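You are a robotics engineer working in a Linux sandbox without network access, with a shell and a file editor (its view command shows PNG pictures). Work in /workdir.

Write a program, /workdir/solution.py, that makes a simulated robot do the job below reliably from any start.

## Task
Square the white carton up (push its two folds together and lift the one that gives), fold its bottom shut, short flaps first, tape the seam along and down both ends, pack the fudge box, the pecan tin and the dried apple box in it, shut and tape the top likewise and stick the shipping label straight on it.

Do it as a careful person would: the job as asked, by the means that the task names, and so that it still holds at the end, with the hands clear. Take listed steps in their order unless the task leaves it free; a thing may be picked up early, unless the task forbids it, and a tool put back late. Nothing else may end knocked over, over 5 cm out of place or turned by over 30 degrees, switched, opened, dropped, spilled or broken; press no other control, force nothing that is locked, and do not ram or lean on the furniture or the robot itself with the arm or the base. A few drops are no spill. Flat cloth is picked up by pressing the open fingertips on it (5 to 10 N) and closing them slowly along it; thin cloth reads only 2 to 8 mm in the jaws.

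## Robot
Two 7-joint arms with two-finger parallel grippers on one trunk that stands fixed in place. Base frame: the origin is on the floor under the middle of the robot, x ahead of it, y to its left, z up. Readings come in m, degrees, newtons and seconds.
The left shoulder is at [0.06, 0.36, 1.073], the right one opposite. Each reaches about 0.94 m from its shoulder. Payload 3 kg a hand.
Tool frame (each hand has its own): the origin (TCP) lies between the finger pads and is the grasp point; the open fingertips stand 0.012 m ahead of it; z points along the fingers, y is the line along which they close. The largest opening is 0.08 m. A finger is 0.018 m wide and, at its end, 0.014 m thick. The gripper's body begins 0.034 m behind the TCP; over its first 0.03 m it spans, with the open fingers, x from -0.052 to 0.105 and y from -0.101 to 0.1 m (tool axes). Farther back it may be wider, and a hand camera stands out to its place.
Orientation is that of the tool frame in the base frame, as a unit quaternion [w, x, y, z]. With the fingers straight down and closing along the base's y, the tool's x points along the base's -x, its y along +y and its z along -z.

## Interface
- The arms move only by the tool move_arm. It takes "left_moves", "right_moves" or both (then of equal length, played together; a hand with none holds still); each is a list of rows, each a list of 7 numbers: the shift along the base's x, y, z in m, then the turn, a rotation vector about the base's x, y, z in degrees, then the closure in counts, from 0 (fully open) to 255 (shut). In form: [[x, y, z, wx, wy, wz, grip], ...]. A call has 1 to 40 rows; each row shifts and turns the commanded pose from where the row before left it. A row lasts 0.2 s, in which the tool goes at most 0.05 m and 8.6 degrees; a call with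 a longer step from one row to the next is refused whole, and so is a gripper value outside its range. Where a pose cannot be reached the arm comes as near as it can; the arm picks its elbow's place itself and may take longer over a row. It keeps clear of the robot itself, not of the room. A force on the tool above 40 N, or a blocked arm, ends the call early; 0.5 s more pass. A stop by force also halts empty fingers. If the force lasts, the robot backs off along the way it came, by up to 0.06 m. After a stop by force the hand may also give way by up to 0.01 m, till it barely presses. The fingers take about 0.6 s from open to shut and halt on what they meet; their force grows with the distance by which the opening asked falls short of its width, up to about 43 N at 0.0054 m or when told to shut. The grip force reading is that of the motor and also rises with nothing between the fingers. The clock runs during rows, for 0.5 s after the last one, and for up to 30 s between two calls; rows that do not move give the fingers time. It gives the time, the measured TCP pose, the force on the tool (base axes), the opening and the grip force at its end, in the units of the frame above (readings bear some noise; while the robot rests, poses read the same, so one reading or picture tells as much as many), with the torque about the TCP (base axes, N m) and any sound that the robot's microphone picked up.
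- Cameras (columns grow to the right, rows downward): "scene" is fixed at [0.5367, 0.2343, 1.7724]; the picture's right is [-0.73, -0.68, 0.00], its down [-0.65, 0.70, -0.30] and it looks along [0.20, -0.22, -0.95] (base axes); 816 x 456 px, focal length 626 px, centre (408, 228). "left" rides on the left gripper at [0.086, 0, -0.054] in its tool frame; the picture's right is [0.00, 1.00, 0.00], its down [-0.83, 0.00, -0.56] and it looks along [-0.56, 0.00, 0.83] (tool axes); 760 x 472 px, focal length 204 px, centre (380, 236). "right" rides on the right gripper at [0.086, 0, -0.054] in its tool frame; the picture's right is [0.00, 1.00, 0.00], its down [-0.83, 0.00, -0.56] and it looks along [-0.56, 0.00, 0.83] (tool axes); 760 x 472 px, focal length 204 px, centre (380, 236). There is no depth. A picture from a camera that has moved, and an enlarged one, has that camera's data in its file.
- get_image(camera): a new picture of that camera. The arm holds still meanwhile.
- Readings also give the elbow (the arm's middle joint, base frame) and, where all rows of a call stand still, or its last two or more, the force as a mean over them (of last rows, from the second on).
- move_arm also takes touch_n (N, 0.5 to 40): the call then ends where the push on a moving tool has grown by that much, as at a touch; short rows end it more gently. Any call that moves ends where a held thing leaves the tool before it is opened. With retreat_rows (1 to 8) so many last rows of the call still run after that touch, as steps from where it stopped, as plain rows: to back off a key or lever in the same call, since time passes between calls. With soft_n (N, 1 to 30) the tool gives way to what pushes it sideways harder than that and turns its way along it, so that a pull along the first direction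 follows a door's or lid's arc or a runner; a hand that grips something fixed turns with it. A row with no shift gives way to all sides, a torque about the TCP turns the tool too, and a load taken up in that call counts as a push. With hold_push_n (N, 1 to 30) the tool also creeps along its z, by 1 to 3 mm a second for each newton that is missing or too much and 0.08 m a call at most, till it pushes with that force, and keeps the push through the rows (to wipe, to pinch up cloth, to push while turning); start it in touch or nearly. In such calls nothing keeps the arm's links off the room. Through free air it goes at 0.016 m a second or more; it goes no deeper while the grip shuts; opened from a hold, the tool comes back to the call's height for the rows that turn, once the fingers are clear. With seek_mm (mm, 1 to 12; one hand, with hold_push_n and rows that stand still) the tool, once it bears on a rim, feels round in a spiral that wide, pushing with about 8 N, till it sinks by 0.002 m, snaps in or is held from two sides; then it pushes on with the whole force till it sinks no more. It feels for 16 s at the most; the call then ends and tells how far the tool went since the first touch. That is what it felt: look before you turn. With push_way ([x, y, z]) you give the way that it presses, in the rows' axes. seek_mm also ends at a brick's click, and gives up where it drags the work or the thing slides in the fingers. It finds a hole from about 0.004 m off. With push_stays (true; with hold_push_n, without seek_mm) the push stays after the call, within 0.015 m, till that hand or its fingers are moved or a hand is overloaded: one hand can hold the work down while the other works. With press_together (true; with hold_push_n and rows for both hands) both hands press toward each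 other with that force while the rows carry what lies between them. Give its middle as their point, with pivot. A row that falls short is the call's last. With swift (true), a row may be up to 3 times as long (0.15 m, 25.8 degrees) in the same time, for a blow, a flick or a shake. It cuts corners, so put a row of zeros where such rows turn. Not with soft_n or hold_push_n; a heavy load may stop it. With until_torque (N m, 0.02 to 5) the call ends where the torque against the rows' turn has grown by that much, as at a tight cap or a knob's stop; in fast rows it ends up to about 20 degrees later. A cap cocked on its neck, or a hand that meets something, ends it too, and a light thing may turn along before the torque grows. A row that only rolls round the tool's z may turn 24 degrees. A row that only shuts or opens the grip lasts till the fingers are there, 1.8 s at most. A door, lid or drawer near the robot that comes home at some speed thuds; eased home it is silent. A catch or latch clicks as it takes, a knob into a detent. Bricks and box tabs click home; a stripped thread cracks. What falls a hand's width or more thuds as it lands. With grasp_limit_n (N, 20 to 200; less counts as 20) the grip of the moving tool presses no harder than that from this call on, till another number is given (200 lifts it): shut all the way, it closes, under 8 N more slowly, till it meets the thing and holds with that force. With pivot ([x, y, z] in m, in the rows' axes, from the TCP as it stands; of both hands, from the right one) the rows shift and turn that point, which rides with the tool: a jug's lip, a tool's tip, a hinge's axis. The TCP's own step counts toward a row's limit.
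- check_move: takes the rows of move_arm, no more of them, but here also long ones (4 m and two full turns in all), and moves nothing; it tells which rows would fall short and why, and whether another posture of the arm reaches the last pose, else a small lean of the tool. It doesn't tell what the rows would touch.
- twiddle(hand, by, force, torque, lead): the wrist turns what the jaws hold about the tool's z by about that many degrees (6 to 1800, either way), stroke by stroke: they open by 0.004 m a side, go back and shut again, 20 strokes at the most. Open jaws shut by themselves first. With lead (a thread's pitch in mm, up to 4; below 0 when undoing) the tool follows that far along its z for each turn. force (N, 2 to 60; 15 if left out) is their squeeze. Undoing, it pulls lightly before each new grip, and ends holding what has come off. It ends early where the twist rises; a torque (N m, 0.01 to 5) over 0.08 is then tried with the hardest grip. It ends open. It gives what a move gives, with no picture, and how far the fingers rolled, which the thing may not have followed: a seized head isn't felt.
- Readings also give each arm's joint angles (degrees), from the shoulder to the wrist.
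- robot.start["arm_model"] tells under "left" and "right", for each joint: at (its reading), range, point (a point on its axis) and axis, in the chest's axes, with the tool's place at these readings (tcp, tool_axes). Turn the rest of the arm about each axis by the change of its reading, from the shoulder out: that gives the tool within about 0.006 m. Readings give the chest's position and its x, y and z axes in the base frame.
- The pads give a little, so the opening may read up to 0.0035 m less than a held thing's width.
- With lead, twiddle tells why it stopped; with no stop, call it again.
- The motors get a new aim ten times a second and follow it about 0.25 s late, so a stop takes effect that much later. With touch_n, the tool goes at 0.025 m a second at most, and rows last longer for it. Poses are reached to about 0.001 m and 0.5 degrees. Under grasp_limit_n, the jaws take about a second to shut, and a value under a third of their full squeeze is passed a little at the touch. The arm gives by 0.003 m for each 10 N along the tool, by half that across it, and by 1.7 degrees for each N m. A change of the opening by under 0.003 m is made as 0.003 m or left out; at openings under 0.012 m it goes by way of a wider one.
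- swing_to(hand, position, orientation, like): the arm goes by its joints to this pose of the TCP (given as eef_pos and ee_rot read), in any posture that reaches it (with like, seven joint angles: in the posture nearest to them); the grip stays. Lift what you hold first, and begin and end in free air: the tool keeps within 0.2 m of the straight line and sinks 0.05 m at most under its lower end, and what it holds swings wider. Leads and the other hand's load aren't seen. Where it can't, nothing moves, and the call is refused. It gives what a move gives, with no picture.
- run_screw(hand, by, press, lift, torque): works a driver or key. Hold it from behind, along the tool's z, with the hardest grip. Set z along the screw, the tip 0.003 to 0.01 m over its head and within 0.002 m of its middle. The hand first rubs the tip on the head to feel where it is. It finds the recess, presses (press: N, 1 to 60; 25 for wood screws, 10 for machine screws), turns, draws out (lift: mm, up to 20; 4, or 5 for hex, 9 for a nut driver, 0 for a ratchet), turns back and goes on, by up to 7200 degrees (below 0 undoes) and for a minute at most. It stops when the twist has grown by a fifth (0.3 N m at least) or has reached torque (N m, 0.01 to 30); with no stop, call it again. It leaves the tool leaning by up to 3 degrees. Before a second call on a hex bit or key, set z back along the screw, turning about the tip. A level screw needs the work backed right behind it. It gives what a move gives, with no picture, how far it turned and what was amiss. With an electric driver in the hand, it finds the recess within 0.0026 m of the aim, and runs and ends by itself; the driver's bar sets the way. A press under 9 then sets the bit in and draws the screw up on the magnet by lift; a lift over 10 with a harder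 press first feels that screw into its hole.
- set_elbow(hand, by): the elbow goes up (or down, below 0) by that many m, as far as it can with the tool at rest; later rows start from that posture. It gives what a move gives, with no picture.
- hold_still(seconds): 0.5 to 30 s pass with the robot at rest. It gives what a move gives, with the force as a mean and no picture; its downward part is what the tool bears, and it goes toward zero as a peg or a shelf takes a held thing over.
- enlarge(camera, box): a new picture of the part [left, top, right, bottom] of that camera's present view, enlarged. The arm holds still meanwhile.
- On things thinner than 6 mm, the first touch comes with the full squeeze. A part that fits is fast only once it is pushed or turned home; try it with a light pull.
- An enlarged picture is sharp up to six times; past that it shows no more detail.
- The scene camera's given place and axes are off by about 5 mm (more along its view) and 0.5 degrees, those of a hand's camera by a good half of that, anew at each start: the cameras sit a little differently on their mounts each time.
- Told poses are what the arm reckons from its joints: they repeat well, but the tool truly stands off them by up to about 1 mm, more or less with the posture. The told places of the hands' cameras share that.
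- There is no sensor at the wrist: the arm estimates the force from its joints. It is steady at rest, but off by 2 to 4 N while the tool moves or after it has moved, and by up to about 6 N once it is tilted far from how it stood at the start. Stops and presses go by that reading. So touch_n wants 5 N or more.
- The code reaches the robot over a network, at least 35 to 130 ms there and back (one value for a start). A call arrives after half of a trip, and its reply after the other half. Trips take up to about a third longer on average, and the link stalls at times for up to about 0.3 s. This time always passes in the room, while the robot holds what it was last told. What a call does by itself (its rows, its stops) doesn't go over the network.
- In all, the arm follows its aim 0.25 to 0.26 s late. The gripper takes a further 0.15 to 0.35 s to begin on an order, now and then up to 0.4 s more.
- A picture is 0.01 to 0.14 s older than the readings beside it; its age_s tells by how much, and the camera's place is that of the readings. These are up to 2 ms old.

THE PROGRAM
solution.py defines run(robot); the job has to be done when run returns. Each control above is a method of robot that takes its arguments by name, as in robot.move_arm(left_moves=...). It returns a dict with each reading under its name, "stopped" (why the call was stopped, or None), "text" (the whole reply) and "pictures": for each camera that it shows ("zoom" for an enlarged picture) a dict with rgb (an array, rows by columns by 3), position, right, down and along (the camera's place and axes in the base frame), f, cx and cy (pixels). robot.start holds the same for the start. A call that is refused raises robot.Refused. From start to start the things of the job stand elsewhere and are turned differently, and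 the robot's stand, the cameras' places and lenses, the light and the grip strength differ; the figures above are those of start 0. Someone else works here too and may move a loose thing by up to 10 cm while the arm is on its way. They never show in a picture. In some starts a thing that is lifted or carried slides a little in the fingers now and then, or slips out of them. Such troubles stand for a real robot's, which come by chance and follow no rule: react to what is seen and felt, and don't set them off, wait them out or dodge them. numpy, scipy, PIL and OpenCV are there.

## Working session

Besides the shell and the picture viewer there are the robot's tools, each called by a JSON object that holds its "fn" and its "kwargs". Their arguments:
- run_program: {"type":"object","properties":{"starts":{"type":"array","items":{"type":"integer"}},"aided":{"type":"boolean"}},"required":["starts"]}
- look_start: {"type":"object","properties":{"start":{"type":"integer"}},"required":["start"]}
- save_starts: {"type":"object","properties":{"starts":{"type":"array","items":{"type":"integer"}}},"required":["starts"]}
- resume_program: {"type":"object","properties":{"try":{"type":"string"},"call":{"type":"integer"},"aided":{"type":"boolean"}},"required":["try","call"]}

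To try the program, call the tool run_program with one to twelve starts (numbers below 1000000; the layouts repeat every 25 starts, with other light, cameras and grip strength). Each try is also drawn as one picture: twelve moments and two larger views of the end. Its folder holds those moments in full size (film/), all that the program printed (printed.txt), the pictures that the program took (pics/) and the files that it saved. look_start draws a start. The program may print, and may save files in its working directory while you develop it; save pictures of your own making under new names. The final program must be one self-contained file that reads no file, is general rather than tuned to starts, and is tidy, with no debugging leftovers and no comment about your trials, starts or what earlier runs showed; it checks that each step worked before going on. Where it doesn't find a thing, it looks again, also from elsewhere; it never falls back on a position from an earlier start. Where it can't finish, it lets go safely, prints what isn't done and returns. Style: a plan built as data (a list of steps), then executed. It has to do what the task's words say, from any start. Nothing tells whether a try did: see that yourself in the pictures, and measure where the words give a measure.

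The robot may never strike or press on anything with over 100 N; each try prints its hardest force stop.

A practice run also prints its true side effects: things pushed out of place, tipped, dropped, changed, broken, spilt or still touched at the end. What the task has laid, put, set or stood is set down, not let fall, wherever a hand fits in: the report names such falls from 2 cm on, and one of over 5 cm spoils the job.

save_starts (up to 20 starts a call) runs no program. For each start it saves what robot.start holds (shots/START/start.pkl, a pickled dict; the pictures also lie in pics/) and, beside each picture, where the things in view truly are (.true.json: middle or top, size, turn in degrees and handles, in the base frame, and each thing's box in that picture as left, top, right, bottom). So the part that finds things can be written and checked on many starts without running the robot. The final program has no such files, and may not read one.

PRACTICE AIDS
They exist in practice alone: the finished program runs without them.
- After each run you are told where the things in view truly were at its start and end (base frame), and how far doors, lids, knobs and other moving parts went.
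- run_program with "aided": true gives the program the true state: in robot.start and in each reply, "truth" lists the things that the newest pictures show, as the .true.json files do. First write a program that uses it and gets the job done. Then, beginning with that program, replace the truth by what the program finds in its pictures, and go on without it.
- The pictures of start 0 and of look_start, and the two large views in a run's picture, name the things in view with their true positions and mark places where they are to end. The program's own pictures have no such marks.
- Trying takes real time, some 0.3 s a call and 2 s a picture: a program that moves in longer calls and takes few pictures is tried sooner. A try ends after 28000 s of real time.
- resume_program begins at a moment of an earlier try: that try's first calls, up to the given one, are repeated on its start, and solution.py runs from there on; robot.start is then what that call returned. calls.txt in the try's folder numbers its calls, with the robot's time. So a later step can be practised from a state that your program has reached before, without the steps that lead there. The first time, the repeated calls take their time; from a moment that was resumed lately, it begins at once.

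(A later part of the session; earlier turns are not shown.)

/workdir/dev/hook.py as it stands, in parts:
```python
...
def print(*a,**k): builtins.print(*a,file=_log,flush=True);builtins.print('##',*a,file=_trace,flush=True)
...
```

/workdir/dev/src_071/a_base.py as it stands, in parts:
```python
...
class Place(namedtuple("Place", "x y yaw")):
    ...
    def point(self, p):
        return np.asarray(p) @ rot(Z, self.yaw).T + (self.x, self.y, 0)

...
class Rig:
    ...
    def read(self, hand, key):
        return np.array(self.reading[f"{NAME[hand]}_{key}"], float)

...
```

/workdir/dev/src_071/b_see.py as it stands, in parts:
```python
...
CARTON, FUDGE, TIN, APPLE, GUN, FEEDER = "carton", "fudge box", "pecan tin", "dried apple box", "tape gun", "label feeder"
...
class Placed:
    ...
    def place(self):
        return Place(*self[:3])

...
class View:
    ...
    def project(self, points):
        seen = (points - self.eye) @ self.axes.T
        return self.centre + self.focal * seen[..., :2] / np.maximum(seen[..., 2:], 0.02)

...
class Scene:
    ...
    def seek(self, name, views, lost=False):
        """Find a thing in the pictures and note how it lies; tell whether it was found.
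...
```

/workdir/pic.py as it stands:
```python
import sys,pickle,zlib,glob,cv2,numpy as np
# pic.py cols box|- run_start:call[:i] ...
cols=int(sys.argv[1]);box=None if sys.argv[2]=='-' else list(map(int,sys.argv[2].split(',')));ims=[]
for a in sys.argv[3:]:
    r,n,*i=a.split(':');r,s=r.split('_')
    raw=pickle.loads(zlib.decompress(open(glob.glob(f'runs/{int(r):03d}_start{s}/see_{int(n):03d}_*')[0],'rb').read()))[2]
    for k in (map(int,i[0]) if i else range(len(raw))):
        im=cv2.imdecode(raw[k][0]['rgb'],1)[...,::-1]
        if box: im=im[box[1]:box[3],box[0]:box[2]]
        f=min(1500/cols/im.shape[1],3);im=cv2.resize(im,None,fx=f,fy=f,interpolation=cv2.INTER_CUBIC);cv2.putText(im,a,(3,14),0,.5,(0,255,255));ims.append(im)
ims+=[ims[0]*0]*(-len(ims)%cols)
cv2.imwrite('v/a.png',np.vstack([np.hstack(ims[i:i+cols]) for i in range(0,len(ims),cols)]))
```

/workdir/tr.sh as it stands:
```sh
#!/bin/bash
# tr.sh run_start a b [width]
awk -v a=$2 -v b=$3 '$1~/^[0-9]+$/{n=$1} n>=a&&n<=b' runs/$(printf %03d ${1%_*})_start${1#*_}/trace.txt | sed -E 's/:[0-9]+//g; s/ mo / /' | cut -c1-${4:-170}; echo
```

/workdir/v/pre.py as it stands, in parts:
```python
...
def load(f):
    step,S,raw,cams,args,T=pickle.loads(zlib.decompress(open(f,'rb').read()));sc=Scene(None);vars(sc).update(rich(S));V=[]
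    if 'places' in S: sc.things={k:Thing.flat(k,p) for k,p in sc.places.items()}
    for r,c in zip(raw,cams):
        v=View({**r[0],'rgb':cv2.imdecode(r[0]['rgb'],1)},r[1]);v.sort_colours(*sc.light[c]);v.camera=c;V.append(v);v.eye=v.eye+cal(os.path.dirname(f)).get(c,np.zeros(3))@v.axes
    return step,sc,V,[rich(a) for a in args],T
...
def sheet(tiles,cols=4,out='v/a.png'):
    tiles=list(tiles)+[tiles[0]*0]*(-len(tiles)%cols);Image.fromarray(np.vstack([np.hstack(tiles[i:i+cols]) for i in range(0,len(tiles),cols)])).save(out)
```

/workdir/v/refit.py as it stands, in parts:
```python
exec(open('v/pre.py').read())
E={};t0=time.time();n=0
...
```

```bash
cd /workdir && cat > /tmp/x.py <<'E'
exec(open('v/pre.py').read())
tiles=[]
for f in ['runs/071_start1010/see_117_tape.pk','runs/071_start1017/see_118_tape.pk','runs/071_start1014/see_149_tape.pk','runs/071_start1006/see_156_tape.pk']:
    step,sc,V,args,T=load(f);sc.seek(GUN,V);g=sc.things[GUN];print(g)
    m=-1 if g.stance else 1
    xs,ys=np.meshgrid(np.arange(-.2,.15,.0005),np.arange(.08,-.1,-.0005))
    P=g.place.point(np.dstack([xs,ys*m,0*xs+.058]))
    im=np.clip(cv2.remap(V[0].rgb,V[0].project(P).astype(np.float32),None,cv2.INTER_CUBIC),0,255).astype(np.uint8)
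    for x in np.arange(-.2,.15,.02):
        u=int(round((x+.2)/.0005));im[:,u]=im[:,u]*.6+np.array([0,100,0]);cv2.putText(im,f'{x*1000:.0f}',(u+1,10),0,.35,(255,255,0))
    for y in np.arange(.06,-.1,-.02):
        u=int(round((.08-y)/.0005));im[u]=im[u]*.6+np.array([0,100,0]);cv2.putText(im,f'{y*1000:.0f}',(1,u-1),0,.35,(255,255,0))
    tiles.append(im)
sheet(tiles,2)
E
python3 - < /tmp/x.py
```

```text
Thing(x=np.float64(0.9893598628660353), y=np.float64(0.3588201787804667), yaw=np.float64(-157.40625), lift=np.float64(0.0), roll=np.float64(0.0), pitch=np.float64(0.0), stance=1, name='tape gun')
Thing(x=np.float64(0.7299247776654777), y=np.float64(0.46756730044469746), yaw=np.float64(-122.375), lift=np.float64(-0.012500000000000002), roll=np.float64(5.25), pitch=np.float64(0.0), stance=1, name='tape gun')
Thing(x=np.float64(0.7921021845817856), y=np.float64(0.29663469910896667), yaw=np.float64(-102.65625), lift=np.float64(0.0), roll=np.float64(0.0), pitch=np.float64(0.0), stance=1, name='tape gun')
Thing(x=np.float64(0.7973316209530685), y=np.float64(0.6707215088226882), yaw=np.float64(-31.25), lift=np.float64(0.0), roll=np.float64(0.0), pitch=np.float64(0.0), stance=0, name='tape gun')
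```

View /workdir/v/a.png

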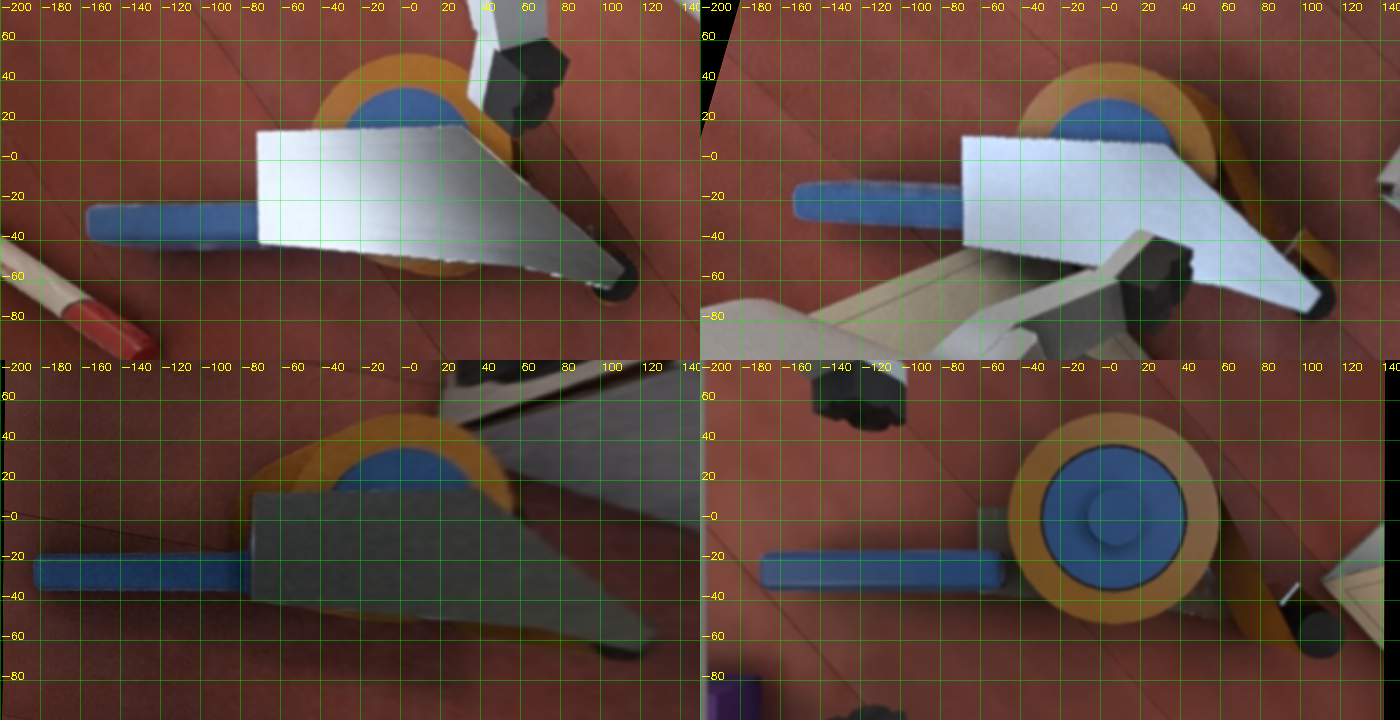

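```bash
cd /workdir && ./tr.sh 71_1010 117 122 200; ./tr.sh 71_1021 254 259 200; ./tr.sh 71_1017 278 283 200; ls runs/071_start1020 runs/071_start1023 runs/071_start1002 | grep -E "see_1|start" | tr '\n' ' '
```

```text
118 249s approach<transfer |l p[898 269 76] w59.9 F[1 -1 1] q[-25 77 47 65 -52 24 -185] 
120 263s take<transfer |l p[910 262 45] w59.9 F[-0 -0 2] q[-21 83 47 56 -51 25 -188] 
121 265s take<transfer |l p[910 263 45] w0.0 F[0 -0 2] q[-21 83 47 56 -51 25 -188] 
##    TROUBLE 121 Trouble('the tape gun is not in the hand')
## Could not after: the tape gun is not in the hand.
122 266s let_go |l p[910 263 45] w20.0 F[-0 -0 2] q[-21 83 47 56 -51 25 -188] 

255 488s approach<transfer |l p[866 158 97] w59.8 F[0 1 1] q[1 84 48 26 -42 70 -196] 
257 494s take<transfer |l p[866 155 73] w60.2 F[-2 3 5] q[2 87 48 24 -43 68 -196] 
258 495s take<transfer |l p[865 154 71] w0.0 F[1 1 4] q[2 86 48 25 -42 68 -196] 
##    TROUBLE 258 Trouble('the tape gun is not in the hand')
## Could not after: the tape gun is not in the hand.
259 496s let_go |l p[865 154 72] w19.7 F[1 -1 4] q[2 86 48 25 -42 68 -196] 

279 597s approach<transfer |l p[531 462 81] w59.8 F[-1 -0 2] q[-93 59 74 140 -97 54 -96] 
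281 629s take<transfer |l p[537 466 47] w59.8 F[-0 1 2] q[-89 62 69 137 -102 53 -94] 
282 631s take<transfer |l p[537 466 47] w0.0 F[0 2 2] q[-89 62 68 137 -102 53 -94] 
##    TROUBLE 282 Trouble('the tape gun is not in the hand')
## Could not after: the tape gun is not in the hand.
283 632s let_go |l p[537 466 47] w20.2 F[0 2 2] q[-89 62 68 137 -102 53 -94] 

runs/071_start1002: see_102_carton.pk see_107_carton.pk see_130_carton.pk see_132_tape.pk see_146_carton.pk see_152_tape.pk see_155_tape.pk see_158_tape.pk see_166_carton.pk see_172_tape.pk see_175_tape.pk see_178_tape.pk see_185_carton.pk see_191_tape.pk see_194_tape.pk see_197_tape.pk runs/071_start1020: see_116_carton.pk see_119_tape.pk see_134_carton.pk see_140_tape.pk see_143_tape.pk see_146_tape.pk see_153_carton.pk see_159_tape.pk see_162_tape.pk see_165_tape.pk see_172_carton.pk see_178_tape.pk see_181_tape.pk see_184_tape.pk runs/071_start1023: see_104_carton.pk see_110_tape.pk see_113_carton.pk see_119_carton.pk see_125_carton.pk 
```

```bash
cd /workdir && grep -E "take:[0-9]+<transfer" runs/06[5-9]_*/trace.txt runs/07*/trace.txt | grep -E "w(2[0-9]|1[0-9]|[0-9])\.[0-9] " | cut -c1-200 | head -30; python3 pic.py 2 - 71_1020:140:01 71_1023:110:01 71_1002:155:23
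```

```text
runs/067_start100/trace.txt:25 53s mo take:1378<transfer:1412 |l p[691 425 35] w22.0 F[-4 1 -0] q[-31 43 24 111 -34 25 12] 
runs/067_start100/trace.txt:26 55s mo take:1383<transfer:1412 |l p[690 425 56] w22.0 F[-2 1 -4] q[-33 40 26 112 -32 26 10] 
runs/067_start100/trace.txt:574 1129s mo take:1378<transfer:1412 |l p[697 540 34] w22.0 F[-0 0 2] q[-47 50 32 102 -34 32 -23] 
runs/067_start100/trace.txt:575 1130s mo take:1383<transfer:1412 |l p[696 541 52] w22.0 F[-2 0 -1] q[-48 47 33 103 -33 34 -24] 
runs/067_start102/trace.txt:38 80s mo take:1378<transfer:1412 |l p[551 620 35] w21.9 F[-1 0 1] q[-53 34 20 128 -27 15 -7] 
runs/067_start102/trace.txt:39 81s mo take:1383<transfer:1412 |l p[551 621 55] w21.9 F[-0 -0 -4] q[-56 31 24 128 -27 18 -8] 
runs/067_start102/trace.txt:525 1051s mo take:1378<transfer:1412 |l p[572 727 37] w21.9 F[-0 -2 2] q[-53 40 16 111 -9 26 -49] 
runs/067_start102/trace.txt:526 1052s mo take:1383<transfer:1412 |l p[572 728 57] w21.9 F[0 1 -2] q[-54 38 17 112 -9 27 -49] 
runs/067_start104/trace.txt:124 246s mo take:1378<transfer:1412 |l p[909 460 41] w22.0 F[-5 -2 6] q[-26 83 42 45 -56 42 -192] 
runs/067_start104/trace.txt:125 247s mo take:1383<transfer:1412 |l p[908 461 55] w22.0 F[-1 1 -4] q[-27 80 42 49 -56 42 -191] 
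runs/067_start104/trace.txt:548 1038s mo take:1378<transfer:1412 |l p[714 563 34] w22.0 F[-1 -1 -2] q[-51 56 37 92 -34 43 -64] 
runs/067_start104/trace.txt:549 1039s mo take:1383<transfer:1412 |l p[714 563 55] w22.0 F[-1 -1 -5] q[-52 54 39 93 -34 45 -64] 
runs/067_start110/trace.txt:17 30s mo take:1378<transfer:1412 |l p[851 352 34] w22.1 F[-2 0 0] q[-16 68 26 62 -27 48 -12] 
runs/067_start110/trace.txt:18 32s mo take:1383<transfer:1412 |l p[850 352 54] w22.1 F[-0 1 -4] q[-16 66 26 64 -27 49 -11] 
runs/067_start110/trace.txt:489 936s mo take:1378<transfer:1412 |l p[864 458 34] w22.1 F[-1 0 0] q[-21 78 31 42 -27 60 -45] 
runs/067_start110/trace.txt:490 937s mo take:1383<transfer:1412 |l p[864 457 54] w22.1 F[-1 -0 -5] q[-22 75 31 45 -27 60 -45] 
runs/067_start111/trace.txt:41 90s mo take:1378<transfer:1412 |l p[815 540 35] w22.1 F[1 1 0] q[-36 67 33 68 -38 47 1] 
runs/067_start111/trace.txt:42 91s mo take:1383<transfer:1412 |l p[815 540 54] w22.1 F[-1 -1 -4] q[-36 65 34 69 -37 49 0] 
runs/067_start115/trace.txt:37 86s mo take:1378<transfer:1412 |l p[757 460 35] w22.1 F[-0 0 -1] q[-34 54 29 92 -34 35 -4] 
runs/067_start115/trace.txt:38 88s mo take:1383<transfer:1412 |l p[757 459 55] w22.1 F[0 -0 -5] q[-35 51 30 93 -33 37 -4] 
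runs/067_start115/trace.txt:505 1029s mo take:1378<transfer:1412 |l p[723 548 36] w22.1 F[-1 -2 0] q[-38 50 24 96 -20 34 -41] 
runs/067_start115/trace.txt:506 1030s mo take:1383<transfer:1412 |l p[723 548 56] w22.1 F[2 0 -6] q[-39 48 24 96 -20 36 -41] 
runs/067_start118/trace.txt:39 88s mo take:1378<transfer:1412 |l p[613 638 37] w22.0 F[-1 -0 1] q[-50 40 22 114 -29 22 3] 
runs/067_start118/trace.txt:40 89s mo take:1383<transfer:1412 |l p[613 639 57] w22.0 F[1 -0 -6] q[-52 38 24 115 -28 25 2] 
runs/067_start118/trace.txt:521 1018s mo take:1378<transfer:1412 |l p[602 670 35] w22.0 F[2 -0 -1] q[-59 43 28 112 -30 26 -21] 
runs/067_start118/trace.txt:522 1019s mo take:1383<transfer:1412 |l p[601 671 54] w22.0 F[2 1 -4] q[-60 41 29 113 -29 27 -22] 
runs/067_start119/trace.txt:51 118s mo take:1378<transfer:1412 |l p[684 665 35] w22.0 F[-0 0 -0] q[-46 50 22 96 -27 31 3] 
runs/067_start119/trace.txt:52 118s mo take:1383<transfer:1412 |l p[684 665 54] w22.0 F[-0 -0 -4] q[-47 48 22 97 -26 33 3] 
runs/067_start119/trace.txt:529 1025s mo take:1378<transfer:1412 |l p[679 719 34] w22.0 F[-2 1 0] q[-56 57 30 86 -28 41 -46] 
runs/067_start119/trace.txt:530 1026s mo take:1383<transfer:1412 |l p[679 719 54] w22.0 F[0 1 -5] q[-58 55 32 87 -29 43 -45] 
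```

View /workdir/v/a.png

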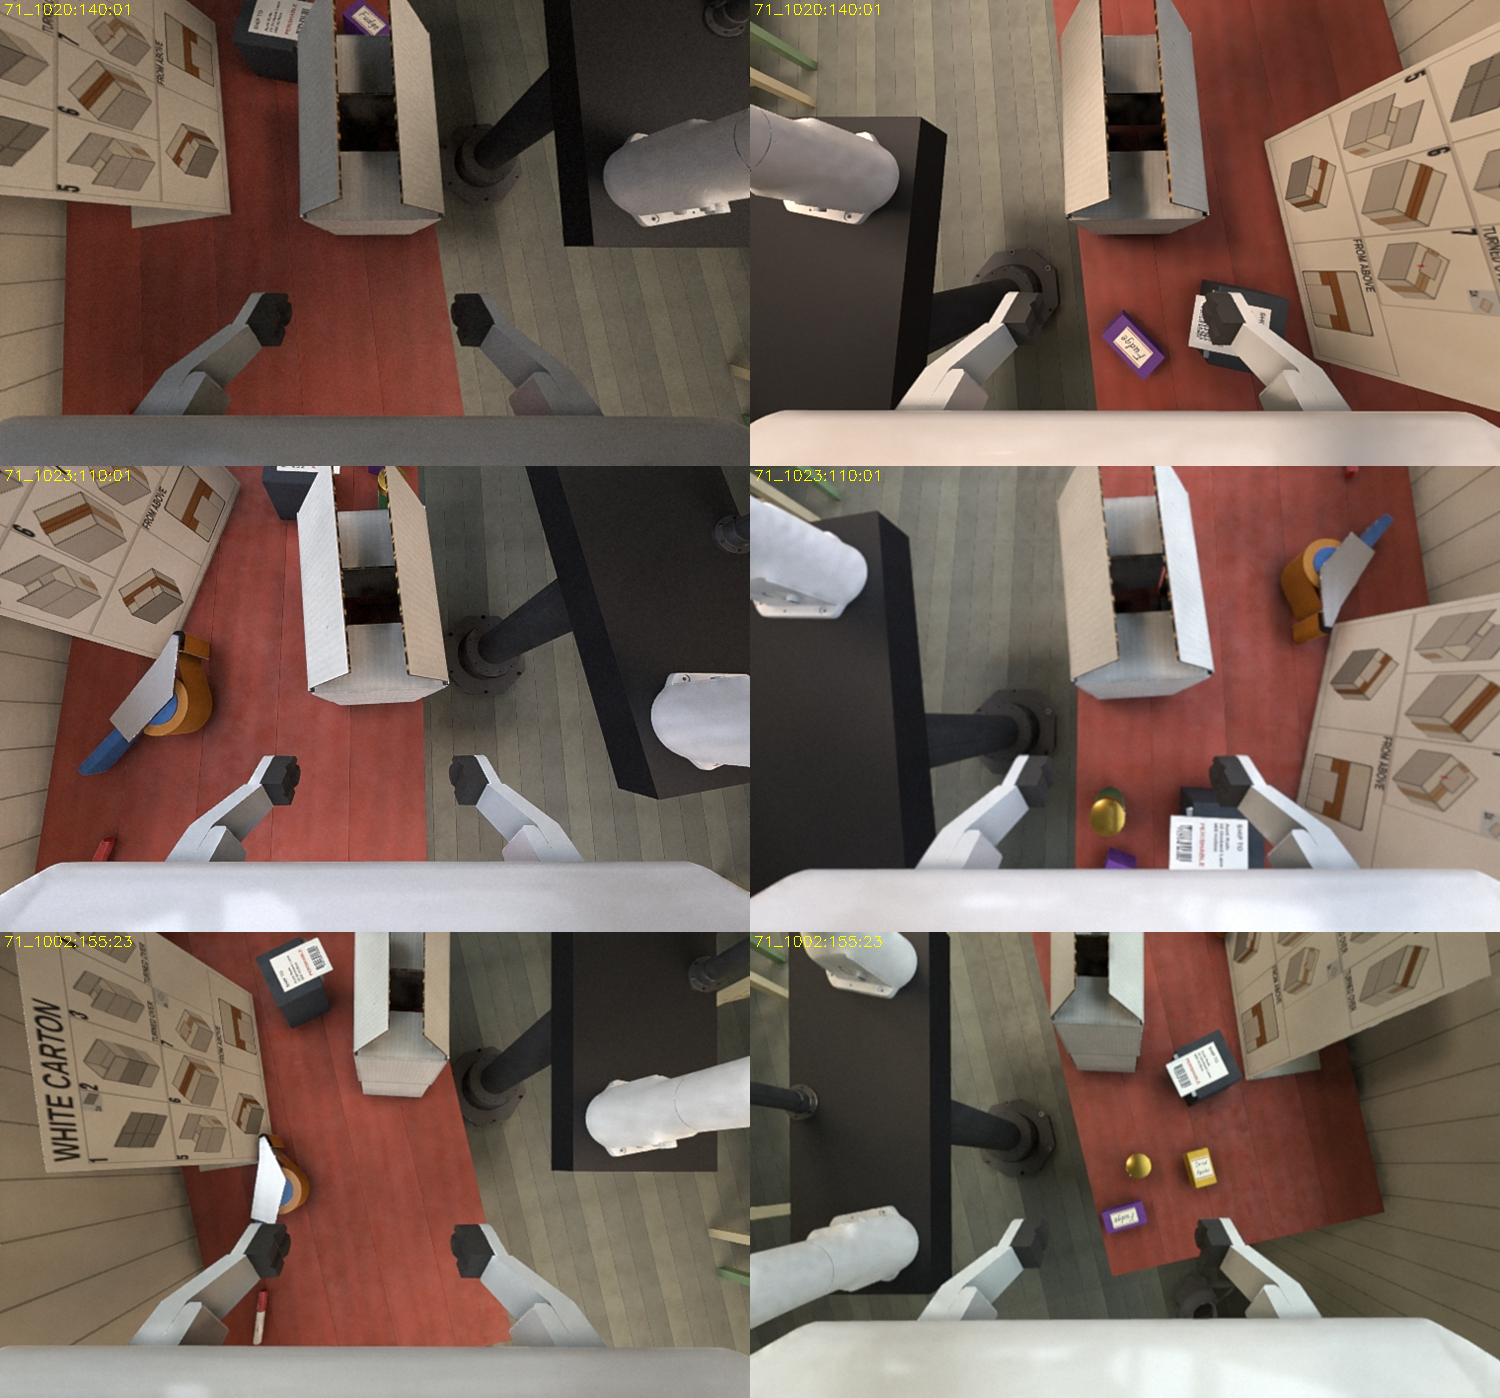

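```bash
cd /workdir && grep -E -A3 "TROUBLE.*gun is not in the hand|held thing|left the tool|slipped" runs/06[1-9]_*/log.txt runs/070*/log.txt | grep -i "gun" | cut -c1-210 | head -50; ls runs | cut -d_ -f1 | uniq -c | tail -12 | tr '\n' ' '
```

```text
runs/061_start18/log.txt-    see tape gun False
runs/061_start18/log.txt-    see 132 tape gun [1 -1 0]  [0. 0. 0. 0.] LOST? c[0.65  0.695 0.769] size[0.307 0.125 0.058]
runs/061_start18/log.txt-Not done: tape one half of the bottom; turn the carton round; tape the other half of the bottom; lay the carton on its side; stand it on its bottom; spread the top's short flaps; spread
runs/061_start23/log.txt-    see tape gun [  0.948   0.303 123.938   0.      0.      0.      0.   ]
runs/061_start6/log.txt-    see 221 tape gun MISSED BAD  MOVED [-63 -167] -30 LOST? c[0.658 0.505 0.786] size[0.307 0.125 0.058]
runs/061_start6/log.txt-    see 224 tape gun MISSED BAD  MOVED [-63 -167] -30 LOST? c[0.658 0.505 0.786] size[0.307 0.125 0.058]
runs/063_start1/log.txt-    see tape gun False
runs/063_start1/log.txt-    see tape gun False
runs/063_start18/log.txt-    see 382 tape gun [-1 -1 -0]  [0. 0. 0. 0.] MOVED [-8 -45] 13 LOST? c[0.579 0.647 0.769] size[0.307 0.125 0.058]
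runs/063_start6/log.txt-    see 571 tape gun [-1 3 -0]  [0. 0. 0. 0.] MOVED [-2 -40] -8 LOST? c[0.712 0.681 0.769] size[0.307 0.125 0.058]
runs/064_start3/log.txt-    see tape gun [ 0.576  0.29  10.25   0.     0.     0.     0.   ]
runs/064_start5/log.txt-    see 236 tape gun [2 -0 -1]  [0. 0. 0. 0.] MOVED [-8 14] -1 LOST? c[0.787 0.535 0.769] size[0.307 0.125 0.058]
runs/064_start8/log.txt-    see 137 tape gun [-2 -1 -1]  [0. 0. 0. 0.] MOVED [-36 -43] -1 LOST? c[0.776 0.5   0.769] size[0.307 0.125 0.058]
runs/064_start8/log.txt-    see 477 tape gun [-1 -1 0]  [0. 0. 0. 0.] MOVED [-4 -71] -53 LOST? c[0.782 0.472 0.769] size[0.307 0.125 0.058]
runs/067_start104/log.txt-    see 114 tape gun [2 2 1]  [0. 0. 0. 0.] MOVED [-30 -25] 169 LOST? c[0.857 0.465 0.769] size[0.307 0.125 0.058]
runs/069_start131/log.txt-    see 317 tape gun [2 0 -0]  [ 0.007  7.875 -2.625  0.   ] MOVED [3 -140] -73 LOST? c[0.77  0.621 0.769] size[0.307 0.125 0.058]
runs/069_start131/log.txt-    see 643 tape gun [3 -3 -2]  [ 0.008  7.875 -3.5    0.   ] MOVED [-25 19] 18 LOST? c[0.737 0.632 0.769] size[0.307 0.125 0.058]
runs/069_start131/log.txt-    see 697 tape gun [-1 1 -0]  [0. 0. 0. 0.] MOVED [-34 -120] -59 LOST? c[0.733 0.52  0.769] size[0.307 0.125 0.058]
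runs/069_start132/log.txt-    see 227 tape gun [0 -4 -2]  [0. 0. 0. 0.] MOVED [-55 -63] -24 LOST? c[0.824 0.524 0.769] size[0.307 0.125 0.058]
runs/069_start132/log.txt-    see 540 tape gun [2 -0 -1]  [0. 0. 0. 0.] MOVED [-118 -130] -62 LOST? c[0.775 0.467 0.769] size[0.307 0.125 0.058]
runs/069_start136/log.txt-    see tape gun [  0.909   0.528 -43.125   0.      0.      0.      0.   ]
runs/069_start139/log.txt-    see 147 tape gun [-2 -1 -0]  [0. 0. 0. 0.] MOVED [-105 -54] -131 LOST? c[0.76  0.432 0.769] size[0.307 0.125 0.058]
runs/069_start139/log.txt-    see 524 tape gun [-59 -26 -0] BAD [0. 0. 0. 4.] MOVED [-74 -218] -100 LOST? c[0.734 0.286 0.827] size[0.307 0.125 0.058]
runs/069_start146/log.txt-    see tape gun [  0.855   0.606 -24.75    0.005  19.25   -1.75    3.   ]
runs/069_start146/log.txt-    see tape gun [  0.92    0.296 -98.75    0.002   0.875  -2.625   1.   ]
      1 060       8 061      10 062       8 063      12 064       1 065       1 066      12 067       1 068      12 069       2 070      12 071 grep: runs/070*/log.txt: No such file or directory
```

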